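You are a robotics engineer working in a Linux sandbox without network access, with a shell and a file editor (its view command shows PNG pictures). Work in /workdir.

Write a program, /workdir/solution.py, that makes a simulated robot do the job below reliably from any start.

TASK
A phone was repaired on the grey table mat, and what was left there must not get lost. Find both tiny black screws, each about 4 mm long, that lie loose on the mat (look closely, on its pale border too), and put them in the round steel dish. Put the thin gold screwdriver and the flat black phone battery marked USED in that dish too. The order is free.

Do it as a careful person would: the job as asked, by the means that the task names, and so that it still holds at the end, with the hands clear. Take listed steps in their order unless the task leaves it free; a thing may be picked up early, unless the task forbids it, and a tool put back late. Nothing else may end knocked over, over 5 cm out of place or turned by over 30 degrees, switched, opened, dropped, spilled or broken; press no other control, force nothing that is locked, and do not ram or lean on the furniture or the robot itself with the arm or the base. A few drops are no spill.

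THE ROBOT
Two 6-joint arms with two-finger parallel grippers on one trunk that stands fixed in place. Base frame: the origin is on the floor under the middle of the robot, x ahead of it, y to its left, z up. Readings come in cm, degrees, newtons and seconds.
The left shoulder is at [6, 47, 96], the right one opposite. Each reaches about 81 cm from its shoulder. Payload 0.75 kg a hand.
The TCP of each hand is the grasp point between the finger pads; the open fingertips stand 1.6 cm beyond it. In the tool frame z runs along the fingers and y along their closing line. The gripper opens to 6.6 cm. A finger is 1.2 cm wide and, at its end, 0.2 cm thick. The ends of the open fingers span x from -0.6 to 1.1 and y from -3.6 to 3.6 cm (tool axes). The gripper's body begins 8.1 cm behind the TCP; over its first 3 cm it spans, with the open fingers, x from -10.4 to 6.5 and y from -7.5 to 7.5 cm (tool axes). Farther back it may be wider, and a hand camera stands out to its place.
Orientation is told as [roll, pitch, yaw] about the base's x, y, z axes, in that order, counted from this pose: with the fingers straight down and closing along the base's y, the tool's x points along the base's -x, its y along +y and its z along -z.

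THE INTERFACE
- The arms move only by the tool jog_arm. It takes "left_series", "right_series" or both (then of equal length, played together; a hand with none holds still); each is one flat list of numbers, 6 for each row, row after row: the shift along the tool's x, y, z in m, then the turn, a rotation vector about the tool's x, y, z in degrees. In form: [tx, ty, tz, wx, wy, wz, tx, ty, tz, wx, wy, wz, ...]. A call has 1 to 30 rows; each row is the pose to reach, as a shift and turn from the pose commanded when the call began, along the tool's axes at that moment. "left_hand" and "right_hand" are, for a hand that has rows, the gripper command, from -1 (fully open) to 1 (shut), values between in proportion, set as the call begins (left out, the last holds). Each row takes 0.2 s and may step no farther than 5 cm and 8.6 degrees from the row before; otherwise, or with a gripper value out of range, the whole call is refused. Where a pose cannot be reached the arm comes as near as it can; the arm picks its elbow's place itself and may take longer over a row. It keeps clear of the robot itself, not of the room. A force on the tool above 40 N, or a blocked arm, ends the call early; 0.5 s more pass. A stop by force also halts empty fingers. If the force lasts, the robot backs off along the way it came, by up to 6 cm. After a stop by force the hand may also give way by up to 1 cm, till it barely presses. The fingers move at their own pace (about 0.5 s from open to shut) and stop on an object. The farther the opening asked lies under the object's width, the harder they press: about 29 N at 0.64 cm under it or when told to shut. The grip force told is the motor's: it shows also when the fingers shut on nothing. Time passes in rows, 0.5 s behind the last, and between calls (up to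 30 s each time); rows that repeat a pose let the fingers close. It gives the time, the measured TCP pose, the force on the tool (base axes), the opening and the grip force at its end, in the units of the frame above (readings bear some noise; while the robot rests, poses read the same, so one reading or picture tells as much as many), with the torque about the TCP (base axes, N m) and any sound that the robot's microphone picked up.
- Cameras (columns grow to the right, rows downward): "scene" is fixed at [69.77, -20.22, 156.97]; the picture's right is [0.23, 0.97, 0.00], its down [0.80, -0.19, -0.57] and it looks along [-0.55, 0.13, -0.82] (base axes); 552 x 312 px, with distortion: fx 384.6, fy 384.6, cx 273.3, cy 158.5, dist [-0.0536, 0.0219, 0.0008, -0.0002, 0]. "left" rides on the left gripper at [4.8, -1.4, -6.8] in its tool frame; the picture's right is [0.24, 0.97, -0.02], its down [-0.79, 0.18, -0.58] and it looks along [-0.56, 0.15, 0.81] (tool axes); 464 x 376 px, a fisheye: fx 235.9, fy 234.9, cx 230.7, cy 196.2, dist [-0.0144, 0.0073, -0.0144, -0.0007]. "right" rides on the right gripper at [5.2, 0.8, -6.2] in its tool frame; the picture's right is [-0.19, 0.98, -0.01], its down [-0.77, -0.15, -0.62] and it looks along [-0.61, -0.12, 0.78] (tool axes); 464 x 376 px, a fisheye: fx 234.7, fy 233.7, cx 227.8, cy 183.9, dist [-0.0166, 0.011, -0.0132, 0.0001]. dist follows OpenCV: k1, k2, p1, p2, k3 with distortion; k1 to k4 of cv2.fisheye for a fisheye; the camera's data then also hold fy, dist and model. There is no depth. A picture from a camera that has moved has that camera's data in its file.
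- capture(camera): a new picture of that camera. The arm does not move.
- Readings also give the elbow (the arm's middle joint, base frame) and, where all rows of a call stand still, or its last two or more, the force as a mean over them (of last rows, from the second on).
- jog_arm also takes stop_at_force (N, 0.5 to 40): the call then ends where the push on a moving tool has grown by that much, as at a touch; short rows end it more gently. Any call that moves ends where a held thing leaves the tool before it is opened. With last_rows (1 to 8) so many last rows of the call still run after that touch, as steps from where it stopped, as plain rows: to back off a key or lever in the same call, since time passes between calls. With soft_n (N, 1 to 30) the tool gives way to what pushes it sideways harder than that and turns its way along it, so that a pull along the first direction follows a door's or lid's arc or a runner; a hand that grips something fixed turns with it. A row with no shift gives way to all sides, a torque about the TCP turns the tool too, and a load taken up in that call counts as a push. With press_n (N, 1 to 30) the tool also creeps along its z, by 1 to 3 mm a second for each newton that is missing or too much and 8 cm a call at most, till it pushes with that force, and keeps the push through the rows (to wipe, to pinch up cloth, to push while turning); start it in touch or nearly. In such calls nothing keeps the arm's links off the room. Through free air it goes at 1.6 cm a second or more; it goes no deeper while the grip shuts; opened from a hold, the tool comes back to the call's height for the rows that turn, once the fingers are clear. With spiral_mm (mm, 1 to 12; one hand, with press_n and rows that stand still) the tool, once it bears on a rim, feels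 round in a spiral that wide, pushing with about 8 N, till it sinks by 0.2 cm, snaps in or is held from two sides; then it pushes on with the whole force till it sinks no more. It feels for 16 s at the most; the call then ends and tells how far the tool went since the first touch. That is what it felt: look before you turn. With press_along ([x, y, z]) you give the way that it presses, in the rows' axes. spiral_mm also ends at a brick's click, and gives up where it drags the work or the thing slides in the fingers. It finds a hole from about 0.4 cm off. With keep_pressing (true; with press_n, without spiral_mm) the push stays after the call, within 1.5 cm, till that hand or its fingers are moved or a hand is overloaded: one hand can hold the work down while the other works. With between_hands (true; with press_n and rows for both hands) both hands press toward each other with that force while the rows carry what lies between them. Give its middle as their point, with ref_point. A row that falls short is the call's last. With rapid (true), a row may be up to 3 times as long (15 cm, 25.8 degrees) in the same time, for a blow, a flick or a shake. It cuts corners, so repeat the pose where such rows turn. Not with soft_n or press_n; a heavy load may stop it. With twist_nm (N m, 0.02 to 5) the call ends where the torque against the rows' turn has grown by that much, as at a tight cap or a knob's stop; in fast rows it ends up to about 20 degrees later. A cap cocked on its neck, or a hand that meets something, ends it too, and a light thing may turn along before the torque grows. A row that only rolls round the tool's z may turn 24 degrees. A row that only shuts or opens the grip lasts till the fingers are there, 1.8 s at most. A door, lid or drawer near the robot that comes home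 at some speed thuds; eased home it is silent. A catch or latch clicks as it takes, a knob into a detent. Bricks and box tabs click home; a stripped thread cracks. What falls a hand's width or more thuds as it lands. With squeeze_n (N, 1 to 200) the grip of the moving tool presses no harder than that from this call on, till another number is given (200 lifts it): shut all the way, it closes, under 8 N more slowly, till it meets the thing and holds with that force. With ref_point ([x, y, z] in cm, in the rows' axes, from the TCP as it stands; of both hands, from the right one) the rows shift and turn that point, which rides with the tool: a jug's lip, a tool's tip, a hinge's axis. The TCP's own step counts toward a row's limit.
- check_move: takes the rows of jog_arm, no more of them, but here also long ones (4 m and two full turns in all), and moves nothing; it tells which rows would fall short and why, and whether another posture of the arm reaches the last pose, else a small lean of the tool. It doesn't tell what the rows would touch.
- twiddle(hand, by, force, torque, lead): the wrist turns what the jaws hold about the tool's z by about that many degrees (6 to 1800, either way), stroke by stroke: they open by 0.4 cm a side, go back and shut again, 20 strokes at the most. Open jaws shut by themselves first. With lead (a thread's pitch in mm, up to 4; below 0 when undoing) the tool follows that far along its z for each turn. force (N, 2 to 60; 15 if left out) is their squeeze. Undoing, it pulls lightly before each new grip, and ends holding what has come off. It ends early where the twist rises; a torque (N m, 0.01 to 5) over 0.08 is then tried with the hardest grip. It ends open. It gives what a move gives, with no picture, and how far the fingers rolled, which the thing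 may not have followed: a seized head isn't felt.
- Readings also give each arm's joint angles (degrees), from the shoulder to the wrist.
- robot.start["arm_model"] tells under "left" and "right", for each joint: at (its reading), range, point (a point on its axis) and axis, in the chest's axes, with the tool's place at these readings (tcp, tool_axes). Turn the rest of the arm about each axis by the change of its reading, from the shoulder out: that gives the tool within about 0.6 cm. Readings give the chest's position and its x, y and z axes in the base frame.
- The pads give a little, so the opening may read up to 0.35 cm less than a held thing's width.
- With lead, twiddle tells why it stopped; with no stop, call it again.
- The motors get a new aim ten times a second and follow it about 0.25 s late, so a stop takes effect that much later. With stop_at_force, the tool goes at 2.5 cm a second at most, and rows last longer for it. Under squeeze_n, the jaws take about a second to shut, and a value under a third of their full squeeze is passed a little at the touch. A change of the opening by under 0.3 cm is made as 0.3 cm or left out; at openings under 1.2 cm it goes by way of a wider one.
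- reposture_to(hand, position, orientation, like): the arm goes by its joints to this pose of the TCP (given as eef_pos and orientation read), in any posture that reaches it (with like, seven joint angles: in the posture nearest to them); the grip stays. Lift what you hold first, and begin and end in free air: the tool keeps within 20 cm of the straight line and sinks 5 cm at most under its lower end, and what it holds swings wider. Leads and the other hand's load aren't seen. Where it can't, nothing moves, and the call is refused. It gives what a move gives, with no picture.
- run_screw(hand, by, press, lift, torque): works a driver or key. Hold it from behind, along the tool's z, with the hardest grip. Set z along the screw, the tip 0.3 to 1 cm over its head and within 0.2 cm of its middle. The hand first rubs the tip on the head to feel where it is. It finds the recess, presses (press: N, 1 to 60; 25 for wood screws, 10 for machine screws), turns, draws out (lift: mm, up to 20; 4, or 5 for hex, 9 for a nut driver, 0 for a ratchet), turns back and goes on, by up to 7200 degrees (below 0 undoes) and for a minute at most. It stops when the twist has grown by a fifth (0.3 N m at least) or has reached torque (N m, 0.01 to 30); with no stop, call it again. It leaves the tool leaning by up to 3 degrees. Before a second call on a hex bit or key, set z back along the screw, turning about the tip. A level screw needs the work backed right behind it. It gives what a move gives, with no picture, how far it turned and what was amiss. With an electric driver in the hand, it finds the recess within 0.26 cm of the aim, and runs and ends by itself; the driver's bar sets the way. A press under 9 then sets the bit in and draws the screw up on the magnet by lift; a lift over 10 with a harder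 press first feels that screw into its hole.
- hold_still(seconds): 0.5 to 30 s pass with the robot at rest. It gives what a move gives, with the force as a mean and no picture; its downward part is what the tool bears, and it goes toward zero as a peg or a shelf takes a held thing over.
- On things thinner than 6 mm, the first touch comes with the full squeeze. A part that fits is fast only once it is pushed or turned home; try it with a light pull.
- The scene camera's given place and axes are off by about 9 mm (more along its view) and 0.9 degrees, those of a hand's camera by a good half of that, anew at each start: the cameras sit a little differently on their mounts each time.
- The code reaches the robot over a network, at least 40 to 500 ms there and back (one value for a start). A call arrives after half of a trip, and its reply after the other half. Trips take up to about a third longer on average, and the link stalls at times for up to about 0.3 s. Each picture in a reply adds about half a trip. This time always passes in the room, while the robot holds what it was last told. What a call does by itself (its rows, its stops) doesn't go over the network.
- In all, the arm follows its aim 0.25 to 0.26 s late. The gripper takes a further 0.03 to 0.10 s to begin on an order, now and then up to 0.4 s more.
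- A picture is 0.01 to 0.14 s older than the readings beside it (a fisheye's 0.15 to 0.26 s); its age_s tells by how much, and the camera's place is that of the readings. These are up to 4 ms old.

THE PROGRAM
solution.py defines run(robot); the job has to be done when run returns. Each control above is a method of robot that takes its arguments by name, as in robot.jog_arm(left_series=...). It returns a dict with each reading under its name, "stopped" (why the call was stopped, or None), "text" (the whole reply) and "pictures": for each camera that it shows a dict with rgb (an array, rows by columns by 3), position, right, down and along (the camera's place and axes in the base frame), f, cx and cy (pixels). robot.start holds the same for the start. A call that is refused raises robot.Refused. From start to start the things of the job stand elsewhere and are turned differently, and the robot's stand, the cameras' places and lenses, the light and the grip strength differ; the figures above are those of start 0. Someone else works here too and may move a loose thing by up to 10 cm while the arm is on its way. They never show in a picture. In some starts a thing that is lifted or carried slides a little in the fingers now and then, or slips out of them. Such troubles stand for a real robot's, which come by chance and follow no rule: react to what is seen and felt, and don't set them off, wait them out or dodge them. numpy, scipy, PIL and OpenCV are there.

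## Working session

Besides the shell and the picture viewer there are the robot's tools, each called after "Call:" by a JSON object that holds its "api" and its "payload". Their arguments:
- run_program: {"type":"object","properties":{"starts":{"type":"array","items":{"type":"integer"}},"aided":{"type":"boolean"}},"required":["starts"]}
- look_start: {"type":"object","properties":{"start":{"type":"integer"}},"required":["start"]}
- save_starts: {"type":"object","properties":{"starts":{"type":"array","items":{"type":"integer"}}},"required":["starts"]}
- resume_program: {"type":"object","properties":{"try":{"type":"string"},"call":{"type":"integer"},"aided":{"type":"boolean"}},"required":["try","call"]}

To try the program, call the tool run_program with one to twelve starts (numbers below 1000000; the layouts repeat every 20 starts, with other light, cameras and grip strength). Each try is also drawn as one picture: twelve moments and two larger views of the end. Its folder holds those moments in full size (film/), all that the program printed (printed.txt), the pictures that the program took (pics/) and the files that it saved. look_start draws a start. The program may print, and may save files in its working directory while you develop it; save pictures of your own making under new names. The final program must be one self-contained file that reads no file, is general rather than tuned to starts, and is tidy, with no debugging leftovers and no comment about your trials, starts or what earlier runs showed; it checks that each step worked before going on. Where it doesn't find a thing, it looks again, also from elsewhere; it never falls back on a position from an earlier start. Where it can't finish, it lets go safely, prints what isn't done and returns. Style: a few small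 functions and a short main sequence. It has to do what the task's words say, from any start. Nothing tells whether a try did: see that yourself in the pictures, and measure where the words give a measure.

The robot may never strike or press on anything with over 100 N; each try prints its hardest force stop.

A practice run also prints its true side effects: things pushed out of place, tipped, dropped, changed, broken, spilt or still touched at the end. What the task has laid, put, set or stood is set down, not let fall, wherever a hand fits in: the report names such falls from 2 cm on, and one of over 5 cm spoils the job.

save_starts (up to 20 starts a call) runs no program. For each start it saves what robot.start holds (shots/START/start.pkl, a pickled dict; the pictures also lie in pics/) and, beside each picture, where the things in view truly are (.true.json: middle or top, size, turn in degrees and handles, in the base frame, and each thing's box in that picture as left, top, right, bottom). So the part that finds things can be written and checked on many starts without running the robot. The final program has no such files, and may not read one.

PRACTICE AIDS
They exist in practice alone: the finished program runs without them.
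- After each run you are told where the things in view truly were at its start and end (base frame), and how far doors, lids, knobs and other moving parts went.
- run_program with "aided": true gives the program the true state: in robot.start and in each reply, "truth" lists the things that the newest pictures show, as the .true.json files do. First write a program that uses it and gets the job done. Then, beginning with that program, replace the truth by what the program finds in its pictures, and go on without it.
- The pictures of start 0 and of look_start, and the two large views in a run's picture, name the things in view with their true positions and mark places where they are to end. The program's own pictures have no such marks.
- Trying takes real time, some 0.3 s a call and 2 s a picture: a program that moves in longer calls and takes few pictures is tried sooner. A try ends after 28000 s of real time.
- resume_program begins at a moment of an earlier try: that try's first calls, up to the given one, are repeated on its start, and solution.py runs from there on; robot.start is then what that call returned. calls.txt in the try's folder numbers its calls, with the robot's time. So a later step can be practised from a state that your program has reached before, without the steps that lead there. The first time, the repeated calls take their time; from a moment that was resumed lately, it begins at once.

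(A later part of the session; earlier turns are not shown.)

View /workdir/my/m_scene0.png

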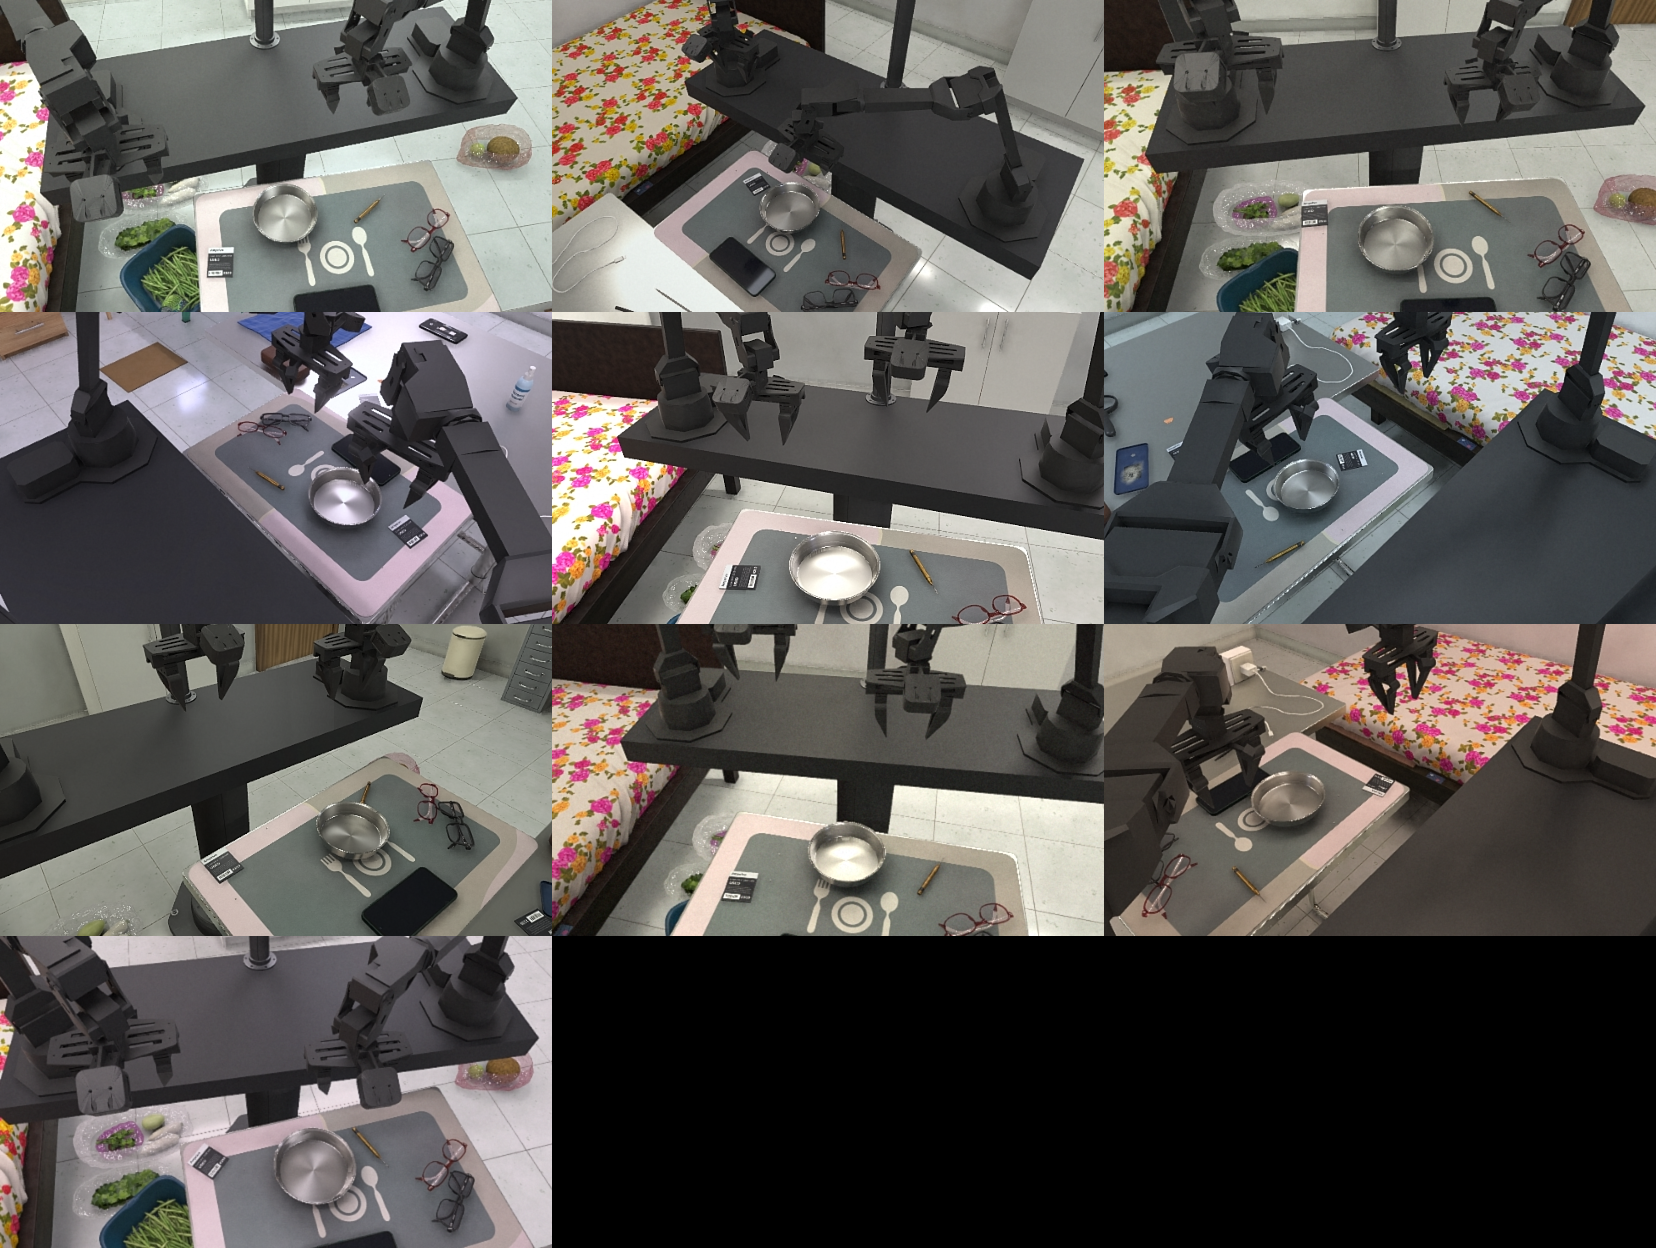

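View /workdir/my/m_scene1.png

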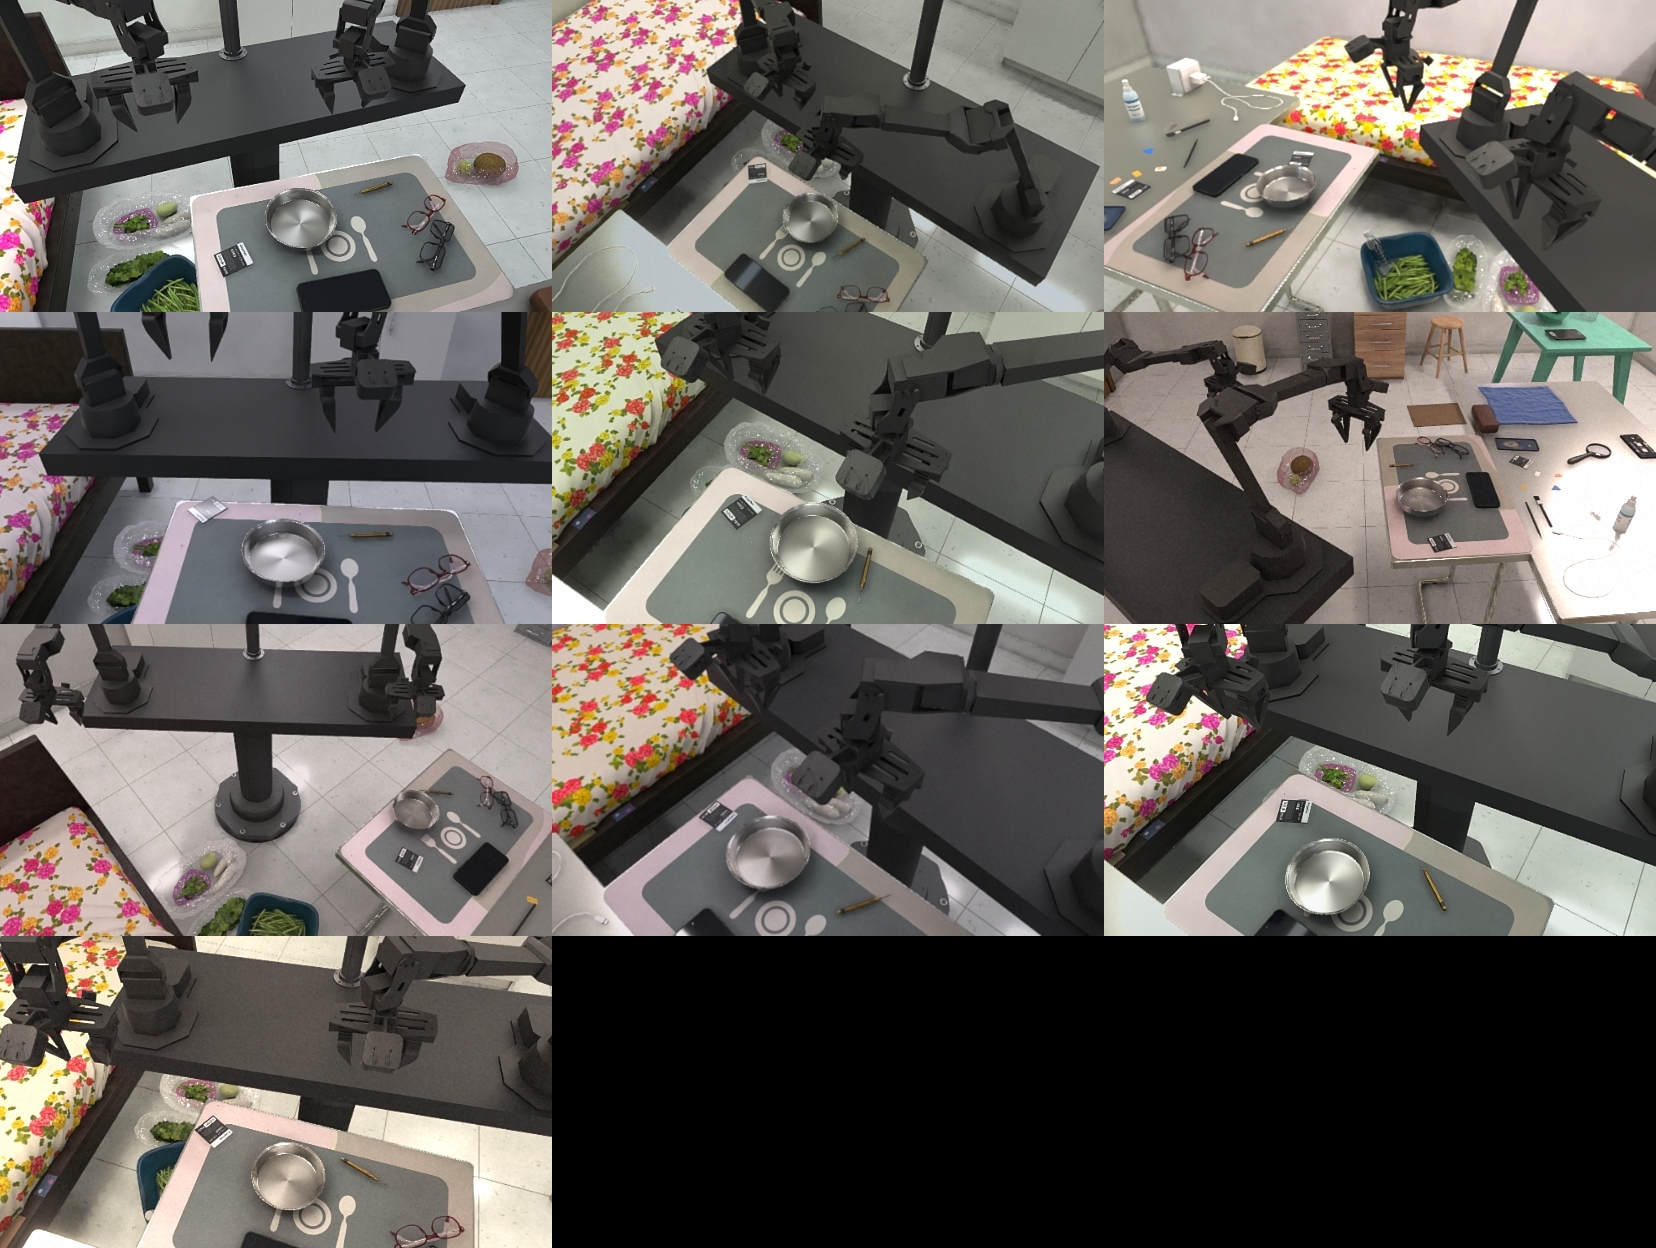

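View /workdir/my/m_left0.png

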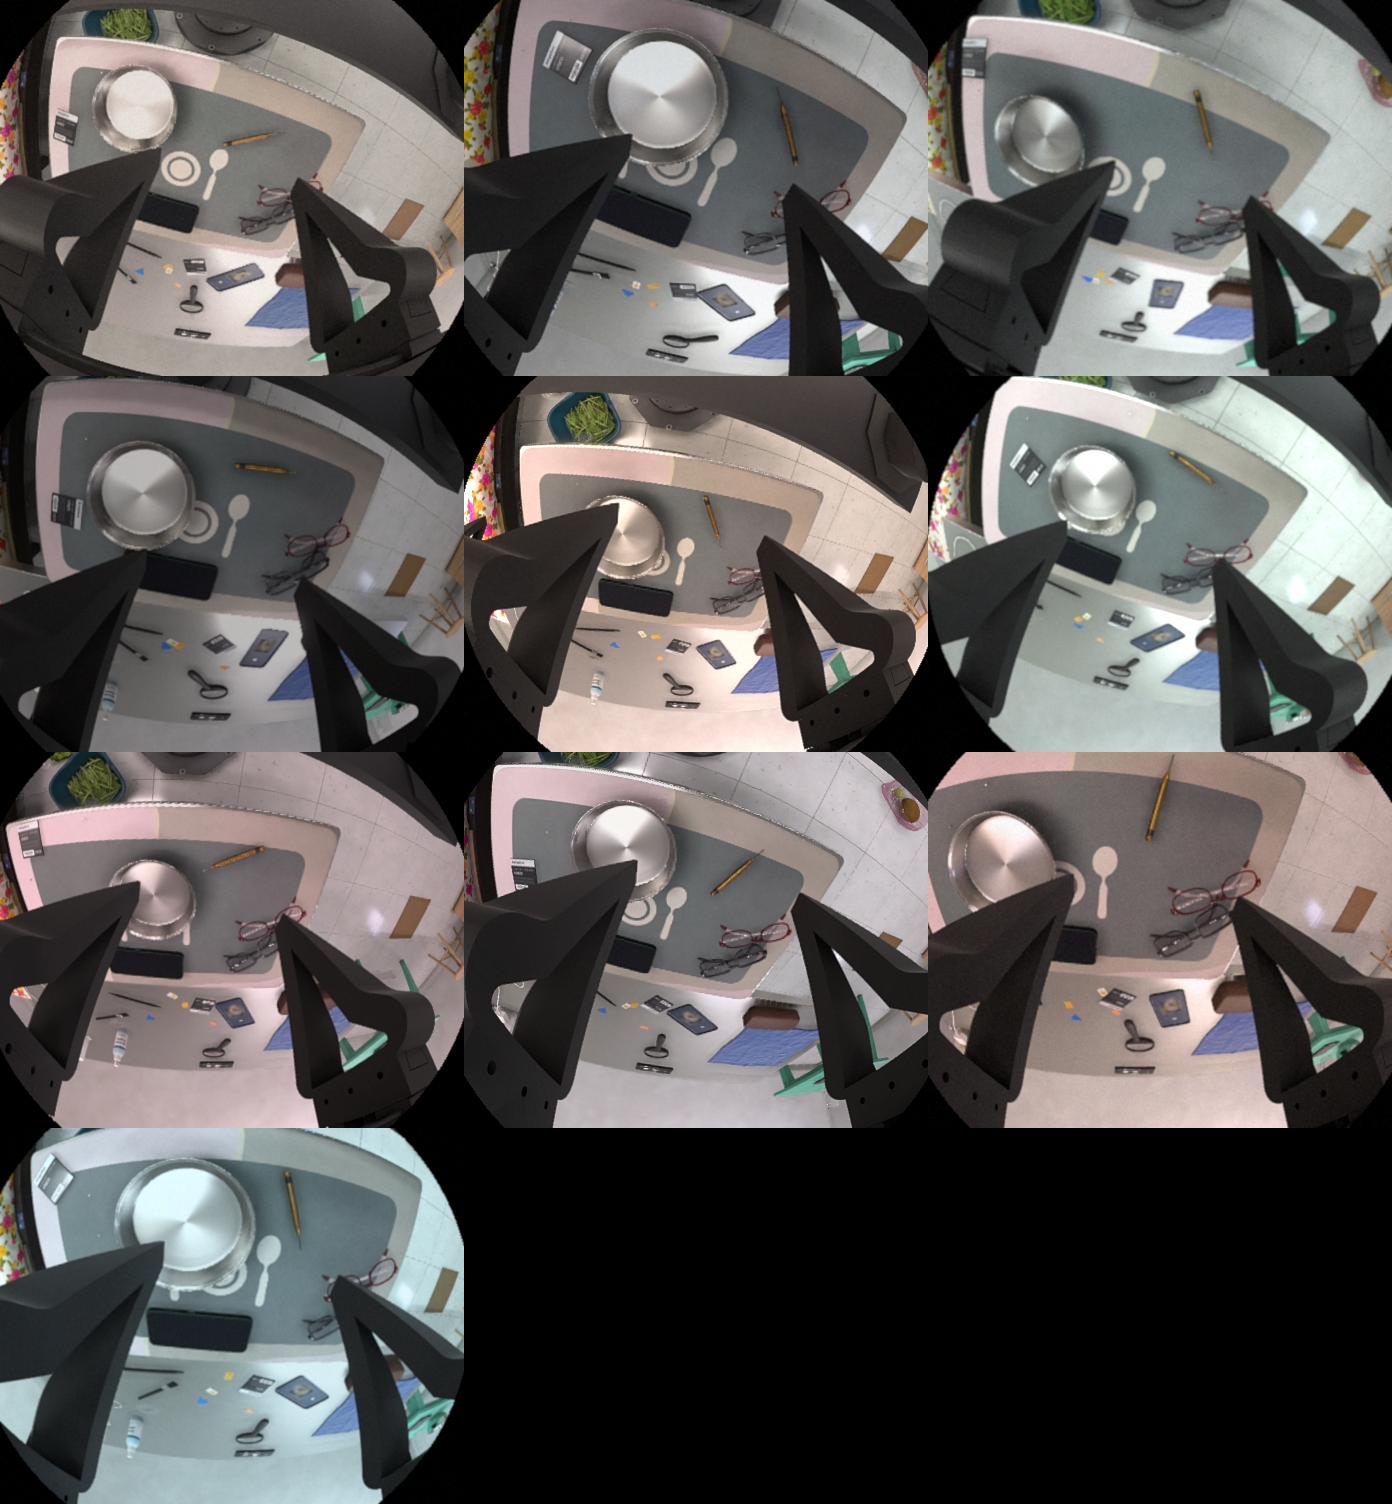

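View /workdir/my/m_right1.png

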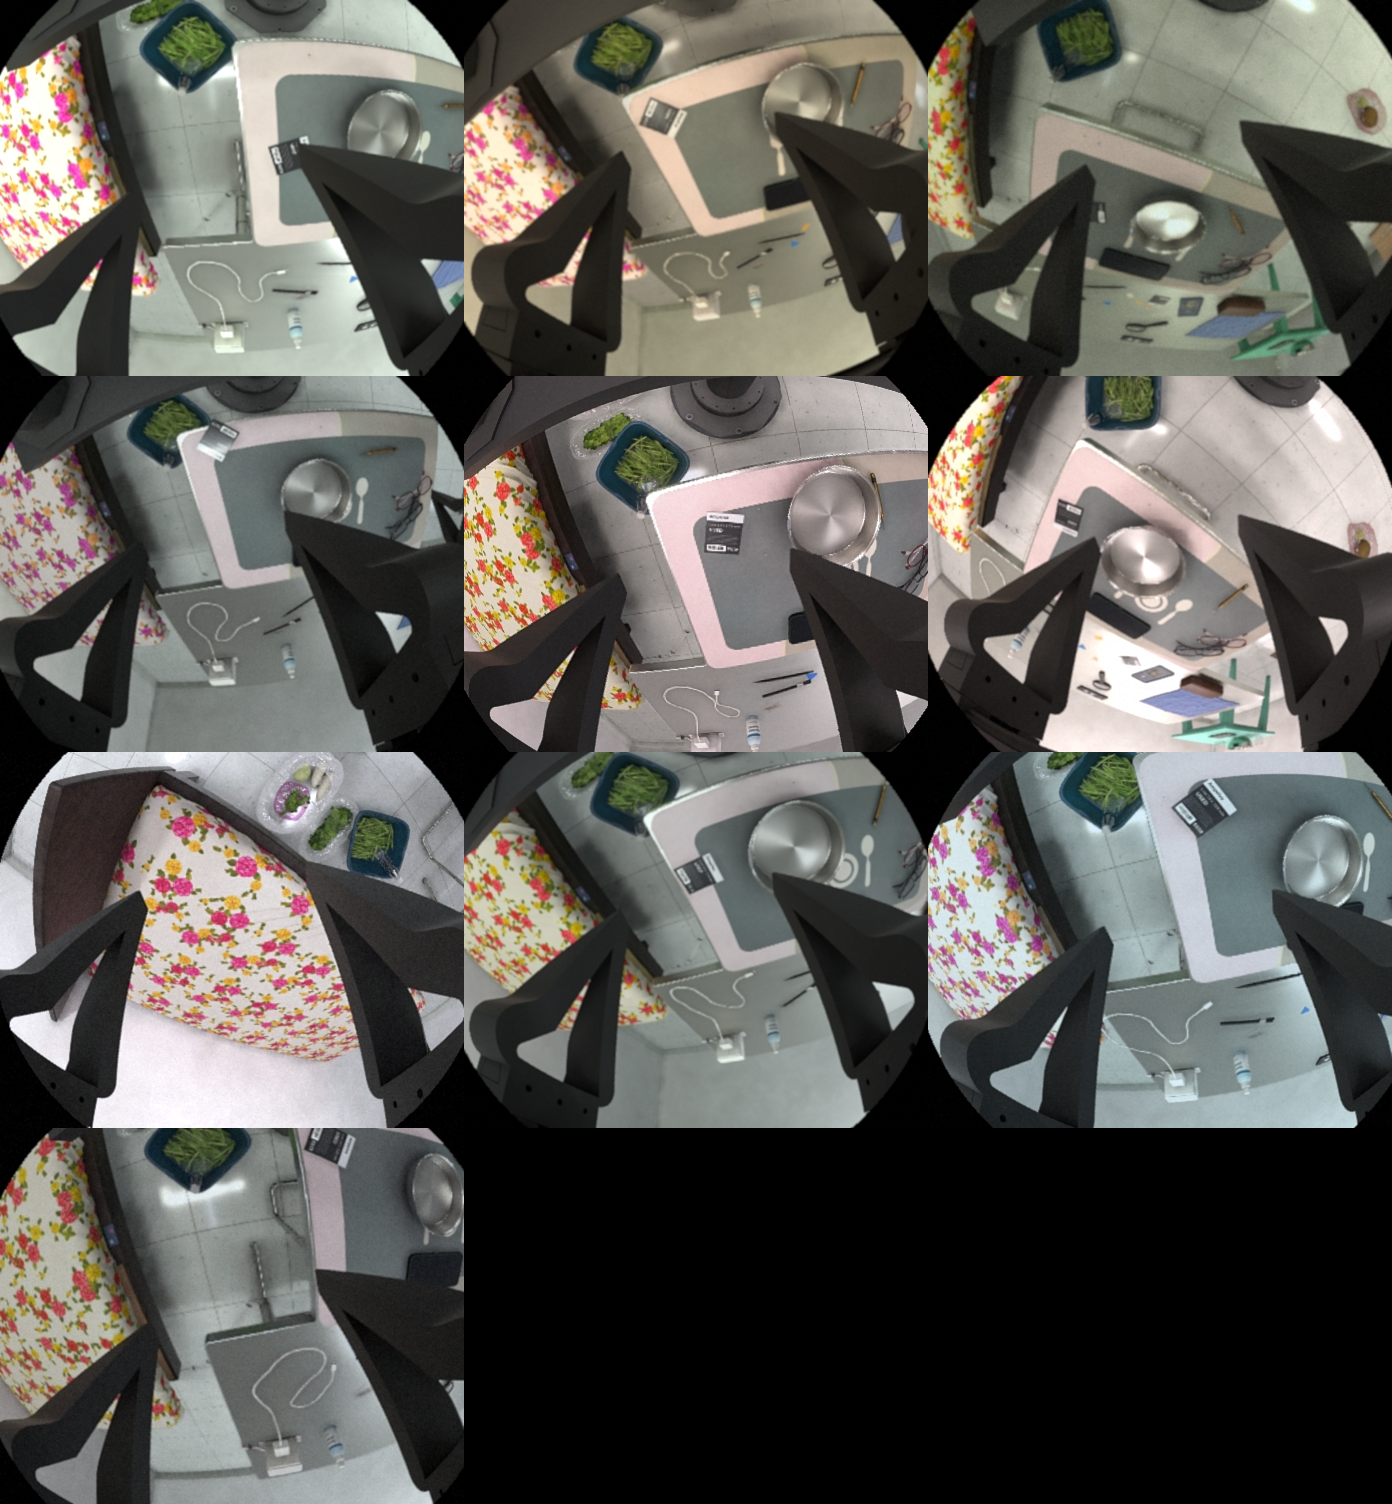

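```bash
cd /workdir; cat > my/base.py <<'EOF'
import pickle, time
import numpy as np, cv2
from scipy.spatial.transform import Rotation as Rot
DOWN = np.diag([-1.0, 1.0, -1.0])
LOG=[]
def rpy_matrix(rpy):
    return Rot.from_euler('xyz', rpy, degrees=True).as_matrix() @ DOWN
class Arm:
    def __init__(s, robot, side):
        s.robot, s.side = robot, side
        s.take(robot.start)
        s.cp, s.cR = s.p.copy(), s.R.copy()
    def take(s, r):
        s.r = r
        s.p = np.array(r[s.side+'_eef_pos'], float)
        s.R = rpy_matrix(r[s.side+'_orientation'])
        s.f = np.array(r[s.side+'_ft_force'], float)
        s.opening = r[s.side+'_opening']
    def go(s, p=None, R=None, hand=None, step=4.0, turn=8.0, hold=0, **kw):
        p = s.cp if p is None else np.array(p, float); R = s.cR if R is None else R
        while True:
            d = s.cR.T @ (p - s.cp); w = Rot.from_matrix(s.cR.T @ R).as_rotvec(degrees=True)
            n = max(1, int(np.ceil(max(np.linalg.norm(d)/step, np.linalg.norm(w)/turn))))
            m = min(n, 30-hold)
            fr = [(i+1)/n for i in range(m)] + [m/n]*hold
            rows = [float(v) for a in fr for v in (*(d*a/100), *(w*a))]
            args = {s.side+'_series': rows}
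            if hand is not None: args[s.side+'_hand'] = hand
            r = s.robot.jog_arm(**args, **kw)
            s.cp, s.cR = s.cp + s.cR @ d*(m/n), s.cR @ Rot.from_rotvec(w*m/n, degrees=True).as_matrix()
            s.take(r)
            if m == n or r['stopped']: return r
    def show(s, tag=''):
        print(tag, 't', s.r['time_s'], 'cmd', s.cp.round(2), 'err', (s.p-s.cp).round(2), 'rot', Rot.from_matrix(s.R@s.cR.T).as_rotvec(degrees=True).round(1), 'f', s.f, 'op', s.opening, s.r['stopped'])
    def look(s, tag='', cam=None):
        r = s.robot.capture(camera=cam or s.side)
        LOG.append((tag, r))
        return r['pictures'][cam or s.side]
def dump():
    pickle.dump(LOG, open('log.pkl','wb'))
EOF
cat my/base.py > solution.py; cat >> solution.py <<'EOF'
def run(robot):
    a=Arm(robot,'right'); l=Arm(robot,'left')
    print(robot.start.get('truth'))
    r=l.go([28,35,107]); l.show()
    print(r.keys(), r['pictures'].keys()); print(r['text'])
    for p in [[40,-20,95],[32,-20,88],[28,-15,86],[28,-5,88],[38,-15,86],[48,-15,86],[48,-22,86]]:
        r=a.go(p, rpy_matrix([0,0,0]),hold=2); a.show()
        a.look(str(p))
    print(LOG[-1][1].keys(), LOG[-1][1]['text'])
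    for t,r in LOG: print(t,[ (x['name'],x['centre'],x.get('size'),x.get('yaw'),x.get('tilt'),x.get('box')) for x in r['truth'] if 'screw' in x['name'] and 'driver' not in x['name']])
    print(robot.check_move(right_series=[0,0.9,0,0,0,0]))
    dump()
EOF
```

```text
(no output)
```

Call:
{"api": "run_program", "payload": {"starts": [0], "aided": true}}

```text
start 0: the program ran to its end; ended at 18 s after 16 calls; force stops 0; side effects: none; picture: runs/003_start0/film.png
truly, at the start (base frame, cm): steel parts dish middle [34.0, -8.2, 79.1], turned -139.0 degrees; precision screwdriver middle [35.7, 12.3, 77.2], turned 28.0 degrees; used phone battery middle [40.3, -24.0, 77.0], turned 77.0 degrees; screwdriver swivel cap middle [38.3, 7.5, 77.2], turned to 0.0 degrees (shut 0.0, open 360.0); table mat middle [44.2, 1.0, 76.7], turned -94.0 degrees; red glasses middle [44.3, 22.0, 78.7], turned -63.0 degrees; red glasses left arm middle [44.7, 21.8, 77.4], turned to -0.0 degrees (shut 0.0, open 84.0); red glasses right arm middle [44.5, 22.6, 77.2], turned to -0.0 degrees (shut 0.0, open 84.0); black glasses middle [51.4, 19.9, 78.6], turned -50.0 degrees; black glasses left arm middle [52.0, 19.8, 77.4], turned to -0.0 degrees (shut 0.0, open 84.0); green phone middle [55.5, -3.0, 77.3], turned 174.0 degrees; black glasses right arm middle [51.6, 20.6, 77.2], turned to -0.0 degrees (shut 0.0, open 84.0); charging plug middle [68.6, -29.1, 77.0], turned 30.0 degrees
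truly, at the end (base frame, cm): steel parts dish middle [34.0, -8.2, 79.1], turned -139.0 degrees; precision screwdriver middle [35.7, 12.3, 77.2], turned 28.0 degrees; used phone battery middle [40.3, -24.0, 77.0], turned 77.0 degrees; phone volume rocker middle [51.1, -7.1, 77.4], turned to 0.0 degrees (shut 0.0, open 3.0); phone power button middle [51.4, -3.8, 77.4], slid to -0.0 (shut 0.0, open 0.1); green phone middle [55.5, -3.0, 77.3], turned 174.0 degrees; charging plug middle [68.6, -29.1, 77.0], turned 30.0 degrees; table mat middle [44.2, 1.0, 76.7], turned -94.0 degrees; black pry stick middle [68.8, -8.8, 76.9], turned -108.0 degrees; white charging lead middle [74.6, -39.8, 77.2]; red glasses middle [44.3, 22.0, 78.7], turned -63.0 degrees; red glasses right arm middle [44.5, 22.6, 77.2], turned to -0.0 degrees (shut 0.0, open 84.0); red glasses left arm middle [44.7, 21.8, 77.4], turned to -0.0 degrees (shut 0.0, open 84.0); yellow sim card middle [75.0, 0.7, 76.6], turned -140.0 degrees; blue opening pick middle [79.6, -7.0, 76.7], turned -110.0 degrees; small dust brush middle [81.2, -13.1, 77.0], turned 38.0 degrees
truly, parts that move: screwdriver swivel cap turns from 0 (shut) to 360 (open) degrees: 0 at the start, 0 to 0 on the way, 0 at the end; red glasses left arm turns from 0 (shut) to 84 (open) degrees: -0 at the start, -0 to -0 on the way, -0 at the end; red glasses right arm turns from 0 (shut) to 84 (open) degrees: -0 at the start, -0 to -0 on the way, -0 at the end; black glasses left arm turns from 0 (shut) to 84 (open) degrees: -0 at the start, -0 to -0 on the way, -0 at the end; black glasses right arm turns from 0 (shut) to 84 (open) degrees: -0 at the start, -0 to -0 on the way, -0 at the end; phone volume rocker turns from 0 (shut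) to 3 (open) degrees: 0 at the start, 0 to 0 on the way, 0 at the end; phone power button slides from 0 (shut) to 1 (open) mm: -0 at the start, -0 to -0 on the way, -0 at the end
 [34.0, -8.2, 79.1], 'size': [14.2, 13.8, 4.5], 'yaw': -139.0, 'tilt': 0, 'foot_top_z': [76.8, 81.3]}, {'name': 'precision screwdriver', 'centre': [35.7, 12.3, 77.2], 'size': [0.9, 0.9, 10.2], 'yaw': 28.0, 'tilt': 90, 'foot_top_z': [76.6, 77.8]}, {'name': 'used phone battery', 'centre': [40.3, -24.0, 77.0], 'size': [5.5, 6.6, 0.3], 'yaw': 77.0, 'tilt': 0, 'foot_top_z': [76.8, 77.1]}, {'name': 'phone volume rocker', 'centre': [51.1, -7.1, 77.4], 'handles': [[50.9, -7.8, 77.4], [51.1, -6.2, 77.4]], 'moves': 'turns', 'axis': [0.0, 0.0, 1.0], 'pivot': [51.1, -7.1, 77.4], 'now': 0.0, 'shut_open': [0.0, 3.0]}, {'name': 'phone power button', 'centre': [51.4, -3.8, 77.4], 'handles': [[51.3, -3.8, 77.4]], 'moves': 'slides', 'axis': [0.99, -0.11, 0.0], 'now': -0.0, 'shut_open': [0.0, 0.1]}, {'name': 'green phone', 'centre': [55.5, -3.0, 77.3], 'size': [7.9, 1.0, 17.0], 'yaw': 174.0, 'tilt': 90, 'foot_top_z': [76.8, 77.8]}, {'name': 'charging plug', 'centre': [68.6, -29.1, 77.0], 'size': [1.2, 0.6, 3.6], 'yaw': 30.0, 'tilt': 87, 'foot_top_z': [76.6, 77.4]}, {'name': 'table mat', 'centre': [44.2, 1.0, 76.7], 'size': [59.4, 39.0, 0.2], 'yaw': -94.0, 'tilt': 0, 'foot_top_z': [76.6, 76.8]}, {'name': 'black pry stick', 'centre': [68.8, -8.8, 76.9], 'size': [16.1, 0.6, 0.6], 'yaw': -108.0, 'tilt': 0, 'foot_top_z': [76.6, 77.3]}, {'name': 'white charging lead', 'centre': [74.6, -39.8, 77.2], 'corners': [[89.9, -42.3, 81.8], [69.5, -30.7, 77.0], [64.9, -43.1, 76.8], [89.9, -42.3, 81.8]], 'top_z': 81.8}, {'name': 'red glasses', 'centre': [44.3, 22.0, 78.7], 'size': [13.7, 4.0, 1.3], 'yaw': -63.0, 'tilt': 0, 'foot_top_z':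 [78.0, 79.3]}, {'name': 'red glasses right arm', 'centre': [44.5, 22.6, 77.2], 'handles': [[42.2, 25.7, 77.0]], 'moves': 'turns', 'axis': [-0.89, -0.45, 0.0], 'pivot': [48.1, 16.6, 77.9], 'now': -0.0, 'shut_open': [0.0, 84.0]}, {'name': 'red glasses left arm', 'centre': [44.7, 21.8, 77.4], 'handles': [[46.0, 18.1, 77.0]], 'moves': 'turns', 'axis': [0.89, 0.45, 0.0], 'pivot': [42.2, 28.3, 77.8], 'now': -0.0, 'shut_open': [0.0, 84.0]}, {'name': 'yellow sim card', 'centre': [75.0, 0.7, 76.6], 'size': [1.5, 2.5, 0.1], 'yaw': -140.0, 'tilt': 0, 'foot_top_z': [76.6, 76.7]}, {'name': 'blue opening pick', 'centre': [79.6, -7.0, 76.7], 'size': [2.7, 2.9, 0.1], 'yaw': -110.0, 'tilt': 0, 'foot_top_z': [76.6, 76.7]}, {'name': 'small dust brush', 'centre': [81.2, -13.1, 77.0], 'size': [13.2, 1.6, 0.8], 'yaw': 38.0, 'tilt': 0, 'foot_top_z': [76.6, 77.4]}], 'pictures': {}}
```

```bash
cd /workdir; ls -R runs/003_start0 | head -60; cut -c1-700 runs/003_start0/printed.txt; cat runs/003_start0/calls.txt | cut -c1-200; python3 -c "
import pickle,cv2,numpy as np
L=pickle.load(open('runs/003_start0/log.pkl','rb'))
ims=[r['pictures']['right']['rgb'] for t,r in L][:6]
m=np.vstack([np.hstack(ims[i*3:i*3+3]) for i in range(2)])
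cv2.imwrite('my/a.png',m[:,:,::-1])
"
```

```text
runs/003_start0:
calls.txt
film
film.png
log.pkl
pics
printed.txt
solution.py

runs/003_start0/film:
00_0s.png
01_0s.png
02_7s.png
03_7s.png
04_7s.png
05_7s.png
06_13s.png
07_13s.png
08_13s.png
09_13s.png
10_18s.png
11_18s.png

runs/003_start0/pics:
000_left.json
000_left.png
000_right.json
000_right.png
000_scene.json
000_scene.png
003_right.json
003_right.png
006_right.json
006_right.png
008_right.json
008_right.png
010_right.json
010_right.png
013_right.json
013_right.png
015_right.json
015_right.png
017_right.json
017_right.png
[{'name': 'steel parts dish', 'centre': [34.0, -8.2, 79.1], 'size': [14.2, 13.8, 4.5], 'yaw': -139.0, 'tilt': 0, 'foot_top_z': [76.8, 81.3]}, {'name': 'precision screwdriver', 'centre': [35.7, 12.3, 77.2], 'size': [0.9, 0.9, 10.2], 'yaw': 28.0, 'tilt': 90, 'foot_top_z': [76.6, 77.8]}, {'name': 'used phone battery', 'centre': [40.3, -24.0, 77.0], 'size': [5.5, 6.6, 0.3], 'yaw': 77.0, 'tilt': 0, 'foot_top_z': [76.8, 77.1]}, {'name': 'screwdriver swivel cap', 'centre': [38.3, 7.5, 77.2], 'moves': 'turns', 'axis': [0.47, -0.89, 0.0], 'pivot': [38.2, 7.5, 77.2], 'now': 0.0, 'shut_open': [0.0, 360.0]}, {'name': 'table mat', 'centre': [44.2, 1.0, 76.7], 'size': [59.4, 39.0, 0.2], 'yaw': -94.0, 'til
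 t 2.3 cmd [ 28.  35. 107.] err [ 0.18 -0.34 -0.12] rot [-0.5  0.1  0. ] f [10.1 -6.6  4.8] op 6.59 None
dict_keys(['stopped', 'text', 'time_s', 'left_eef_pos', 'left_orientation', 'left_ft_force', 'left_wrist_torque', 'left_opening', 'left_finger_force', 'left_joint angles', 'left_elbow', 'right_eef_pos', 'right_orientation', 'right_ft_force', 'right_wrist_torque', 'right_opening', 'right_finger_force', 'right_joint angles', 'right_elbow', "left joints allow a turn about the tool's z of", 'chest position', 'chest axes', 'truth', 'pictures']) dict_keys([])
time_s: 2.3
left_eef_pos: [28.18, 34.66, 106.88]
left_orientation: [0.1, 0.6, -0.1]
left_ft_force: [10.1, -6.6, 4.8]
left_wrist_torque: [-0.15, -0.39, 0.02]
left_opening: 6.59
left_finger_force: 0.1
left_joint angles: [28.9, -19.5, 0.0, 108.3, 0.2, 91.8, 28.8]
left_elbow: [2.19, 49.08, 126.32]
right_eef_pos: [37.1, -33.59, 108.36]
right_orientation: [-0.4, 0.6, 0.1]
right_ft_force: [2.4, 0.1, 2.6]
right_wrist_torque: [-0.03, 0.36, 0.04]
right_opening: 6.59
right_finger_force: 0.1
right_joint angles: [23.4, -3.4, 0.0, 89.5, -0.1, 94.6, 23.2]
right_elbow: [9.79, -45.29, 126.3]
left joints allow a turn about the tool's z of: [200.0, -140.0]
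chest position: [-0.0, -0.01, 95.99]
chest axes: [[1.0, 0.0, 0.0], [0.0, 1.0, 0.0], [0.0, 0.0, 1.0]]
 t 4.5 cmd [ 40. -20.  95.] err [-0.27 -0.35  0.08] rot [-0.3  0.1  0.3] f [-13.3 -11.4  -2.3] op 6.59 None
 t 6.7 cmd [ 32. -20.  88.] err [ 0.05 -0.16 -0.9 ] rot [-1.   0.6 -0.1] f [13.5 11.2 -2.9] op 6.59 None
 t 8.7 cmd [ 28. -15.  86.] err [ 0.02 -0.37  0.12] rot [-0.4 -0.3 -0.1] f [ -6.7 -12.    0.9] op 6.59 None
 t 10.9 cmd [28. -5. 88.] err [ 0.11 -0.25 -0.07] rot [-0.2 -0.5 -0.1] f [ -7.8 -17.4  -0.7] op 6.59 None
 t 13.3 cmd [ 38. -15.  86.] err [-0.13 -0.21 -1.  ] rot [-1.3  0.7  0. ] f [14.1 14.4 -3.4] op 6.59 None
 t 15.5 cmd [ 48. -15.  86.] err [-0.05 -0.16  0.16] rot [-0.2 -0.3 -0.1] f [-20.1 -14.9  -0.9] op 6.59 None
 t 17.5 cmd [ 48. -22.  86.] err [-0.37  0.01 -1.37] rot [-1.   1.3 -0.1] f [20.1 12.7 -3.5] op 6.59 None
dict_keys(['stopped', 'text', 'taken', 'truth', 'pictures']) taken
[40, -20, 95] []
[32, -20, 88] []
[28, -15, 86] []
[28, -5, 88] []
[38, -15, 86] [('tiny screw', [26.7, -19.3, 77.0], [0.3, 0.3, 0.3], -112.0, 0, None)]
[48, -15, 86] []
[48, -22, 86] []
{'stopped': None, 'text': 'right hand would fall short: row 1 (row 1: joint 2 at its end (1 is at the shoulder); short by 72.6 cm and 0.0 degrees; no clear posture reaches the last pose from here)', 'right hand would fall short': 'row 1 (row 1: joint 2 at its end (1 is at the shoulder); short by 72.6 cm and 0.0 degrees; no clear posture reaches the last pose from here)', 'truth': [{'name': 'steel parts dish', 'centre': [34.0, -8.2, 79.1], 'size': [14.2, 13.8, 4.5], 'yaw': -139.0, 'tilt': 0, 'foot_top_z': [76.8, 81.3]}, {'name': 'precision screwdriver', 'centre': [35.7, 12.3, 77.2], 'size': [0.9, 0.9, 10.2], 'yaw': 28.0, 'tilt': 90, 'foot_top_z': [76.6, 77.8]}, {'name': 'used phone battery',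 
1 2.3 s jog_arm
2 4.5 s jog_arm
3 4.8 s capture
4 6.7 s jog_arm
5 6.9 s capture
6 8.7 s jog_arm
7 9.0 s capture
8 10.9 s jog_arm
9 11.2 s capture
10 13.3 s jog_arm
11 13.6 s capture
12 15.5 s jog_arm
13 15.8 s capture
14 17.5 s jog_arm
15 17.8 s capture
16 18.2 s check_move
```

View /workdir/my/a.png

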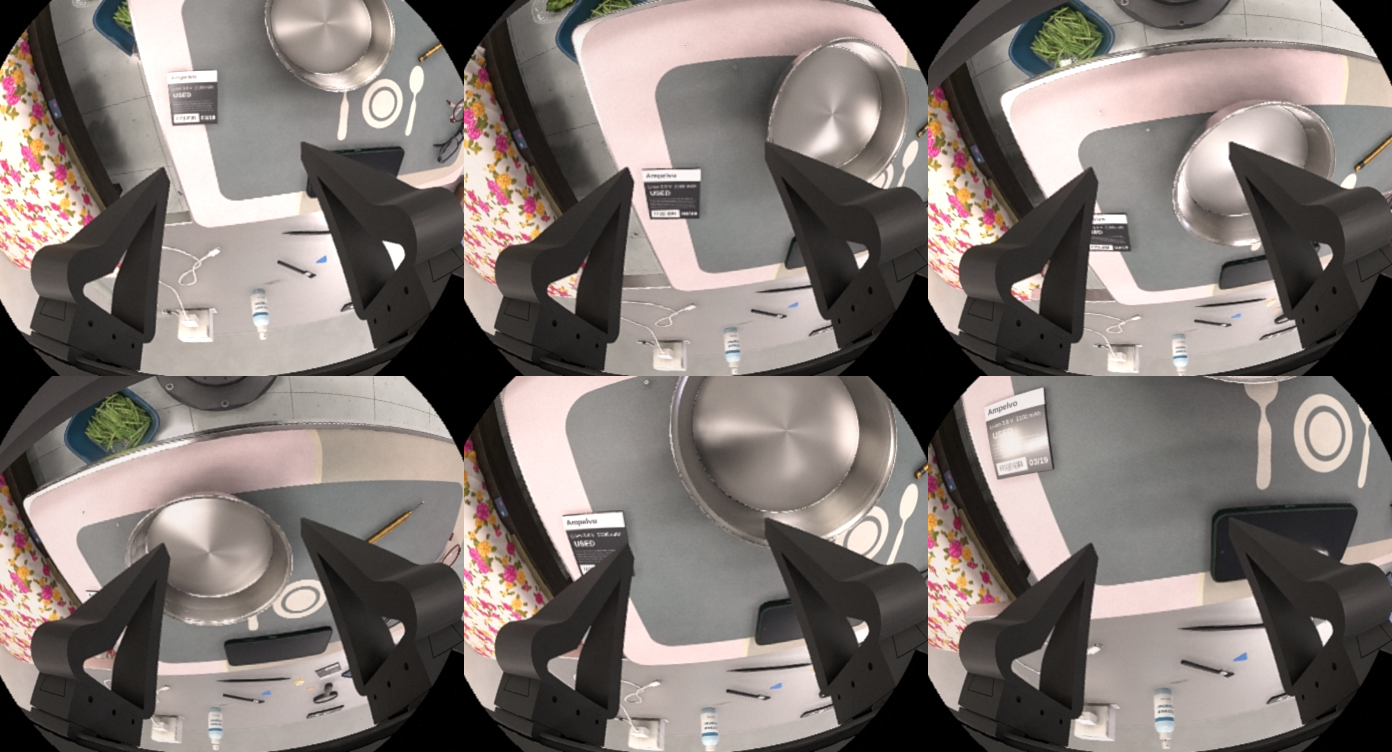

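```bash
cd /workdir; cat > my/cam.py <<'EOF'
import numpy as np, cv2
def project(pic, P):
    P=np.asarray(P,float); d=P-pic['position']
    x,y,z=d@pic['right'],d@pic['down'],d@pic['along']
    k=pic['dist']
    if pic['model']=='fisheye':
        r=np.hypot(x,y)+1e-9; t=np.arctan2(r,z); t2=t*t
        s=t*(1+t2*(k[0]+t2*(k[1]+t2*(k[2]+t2*k[3]))))/r
        u,v=x*s,y*s; ok=t<1.25
    else:
        zz=np.maximum(z,1e-3); a,b=x/zz,y/zz; r2=a*a+b*b
        s=1+r2*(k[0]+r2*(k[1]+r2*k[4]))
        u=a*s+2*k[2]*a*b+k[3]*(r2+2*a*a); v=b*s+k[2]*(r2+2*b*b)+2*k[3]*a*b; ok=(z>0)&(r2<1.5)
    uv=np.stack([pic['cx']+pic['f']*u,pic['cy']+pic['fy']*v],-1)
    return np.where(ok[...,None],uv,-1000.)
def rays(pic, uv):
    uv=np.asarray(uv,float).reshape(-1,1,2)
    K=np.array([[pic['f'],0,pic['cx']],[0,pic['fy'],pic['cy']],[0,0,1]])
    un=(cv2.fisheye.undistortPoints if pic['model']=='fisheye' else cv2.undistortPoints)(uv,K,np.array(pic['dist'],float)).reshape(-1,2)
    d=un[:,:1]*pic['right']+un[:,1:]*pic['down']+pic['along']
    return d/np.linalg.norm(d,axis=1,keepdims=True)
def ground(pic,uv,z):
    d=rays(pic,uv); return pic['position']+d*((z-pic['position'][2])/d[:,2])[:,None]
EOF
python3 -c "
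import sys; sys.path.insert(0,'my')
from cam import *
import pickle
L=pickle.load(open('runs/003_start0/log.pkl','rb'))
p=L[1][1]['pictures']['right']
print(ground(p,[[271,67],[220,45]],77))
print(project(p,[26.7,-19.3,77.0]))
p4=L[4][1]['pictures']['right']
print(project(p4,[26.7,-19.3,77.0]), ground(p4,[[183,6]],77))
a=cv2.resize(p['rgb'][0:100,180:330],None,fx=6,fy=6,interpolation=cv2.INTER_CUBIC)
b=cv2.resize(p4['rgb'][0:50,160:210],None,fx=12,fy=12,interpolation=cv2.INTER_CUBIC)
cv2.imwrite('my/a.png',np.hstack([a,b])[:,:,::-1])
for t,r in L: print([x['name'] for x in r['truth']])
print([x for x in L[4][1]['truth'] if 'tiny' in x['name']])
"; ls runs/003_start0/pics/*true*
```

```text
[[ 29.84483729 -16.92505546  77.        ]
 [ 27.71581683 -20.04273949  77.        ]]
[228.03637865  28.97219514]
[126.25898262 -29.83579444] [[ 30.5161212  -16.52404129  77.        ]]
['steel parts dish', 'precision screwdriver', 'used phone battery', 'table mat', 'green phone', 'screwdriver swivel cap', 'red glasses', 'charging plug', 'red glasses right arm', 'red glasses left arm', 'black pry stick', 'black glasses', 'black glasses right arm', 'black glasses left arm', 'white charging lead']
['steel parts dish', 'precision screwdriver', 'used phone battery', 'table mat', 'screwdriver swivel cap', 'green phone', 'red glasses', 'red glasses right arm', 'red glasses left arm', 'charging plug', 'black glasses', 'black pry stick', 'black glasses right arm', 'black glasses left arm']
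['steel parts dish', 'precision screwdriver', 'used phone battery', 'table mat', 'screwdriver swivel cap', 'green phone', 'red glasses', 'red glasses right arm', 'red glasses left arm', 'black glasses', 'black glasses right arm', 'black glasses left arm', 'black pry stick', 'charging plug']
['steel parts dish', 'precision screwdriver', 'used phone battery', 'table mat', 'green phone', 'red glasses', 'red glasses left arm', 'red glasses right arm', 'black glasses', 'black glasses left arm', 'black glasses right arm', 'black pry stick']
['steel parts dish', 'tiny screw', 'precision screwdriver', 'used phone battery', 'table mat', 'green phone', 'screwdriver swivel cap', 'black pry stick', 'red glasses', 'charging plug', 'red glasses right arm', 'red glasses left arm', 'black glasses', 'black glasses left arm', 'black glasses right arm', 'new phone battery']
['steel parts dish', 'precision screwdriver', 'used phone battery', 'phone volume rocker', 'phone power button', 'green phone', 'table mat', 'black pry stick', 'charging plug', 'blue opening pick', 'red glasses', 'new phone battery', 'small dust brush', 'red glasses right arm', 'black glasses', 'red glasses left arm']
['steel parts dish', 'precision screwdriver', 'used phone battery', 'phone volume rocker', 'phone power button', 'green phone', 'charging plug', 'table mat', 'black pry stick', 'white charging lead', 'red glasses', 'red glasses right arm', 'red glasses left arm', 'yellow sim card', 'blue opening pick', 'small dust brush']
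[{'name': 'tiny screw', 'centre': [26.7, -19.3, 77.0], 'size': [0.3, 0.3, 0.3], 'yaw': -112.0, 'tilt': 0, 'foot_top_z': [76.8, 77.1]}]ls: cannot access 'runs/003_start0/pics/*true*': No such file or directory
```

View /workdir/my/a.png

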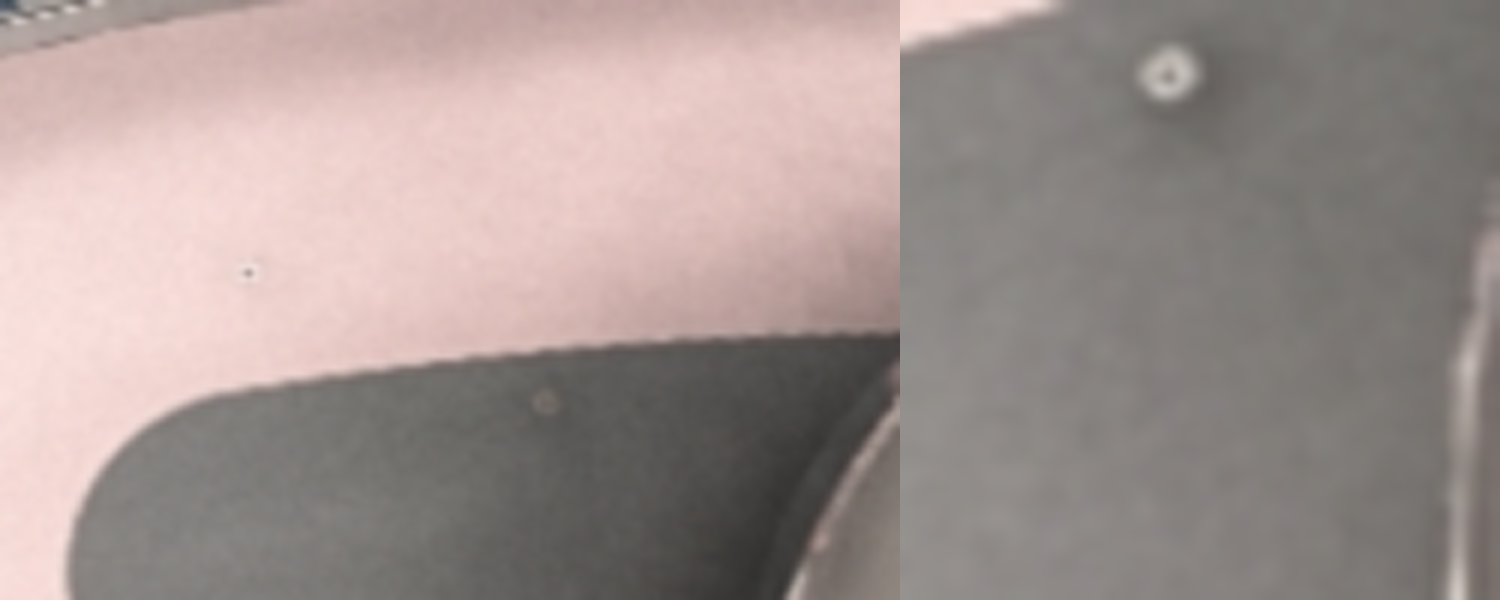

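Call:
{"api": "save_starts", "payload": {"starts": [20,21,22,23,24,25,26,27,28,29,30,31,32,33,34,35,36,37,38,39]}}

```text
shots/20: start.pkl, pics/000_scene.true.json, pics/000_right.true.json, pics/000_left.true.json
shots/21: start.pkl, pics/000_scene.true.json, pics/000_right.true.json, pics/000_left.true.json
shots/22: start.pkl, pics/000_scene.true.json, pics/000_right.true.json, pics/000_left.true.json
shots/23: start.pkl, pics/000_scene.true.json, pics/000_right.true.json, pics/000_left.true.json
shots/24: start.pkl, pics/000_scene.true.json, pics/000_right.true.json, pics/000_left.true.json
shots/25: start.pkl, pics/000_scene.true.json, pics/000_right.true.json, pics/000_left.true.json
shots/26: start.pkl, pics/000_scene.true.json, pics/000_right.true.json, pics/000_left.true.json
shots/27: start.pkl, pics/000_scene.true.json, pics/000_right.true.json, pics/000_left.true.json
shots/28: start.pkl, pics/000_scene.true.json, pics/000_right.true.json, pics/000_left.true.json
shots/29: start.pkl, pics/000_scene.true.json, pics/000_right.true.json, pics/000_left.true.json
shots/30: start.pkl, pics/000_scene.true.json, pics/000_right.true.json, pics/000_left.true.json
shots/31: start.pkl, pics/000_scene.true.json, pics/000_right.true.json, pics/000_left.true.json
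shots/32: start.pkl, pics/000_scene.true.json, pics/000_right.true.json, pics/000_left.true.json
shots/33: start.pkl, pics/000_scene.true.json, pics/000_right.true.json, pics/000_left.true.json
shots/34: start.pkl, pics/000_scene.true.json, pics/000_right.true.json, pics/000_left.true.json
shots/35: start.pkl, pics/000_scene.true.json, pics/000_right.true.json, pics/000_left.true.json
shots/36: start.pkl, pics/000_scene.true.json, pics/000_right.true.json, pics/000_left.true.json
shots/37: start.pkl, pics/000_scene.true.json, pics/000_right.true.json, pics/000_left.true.json
shots/38: start.pkl, pics/000_scene.true.json, pics/000_right.true.json, pics/000_left.true.json
shots/39: start.pkl, pics/000_scene.true.json, pics/000_right.true.json, pics/000_left.true.json
```

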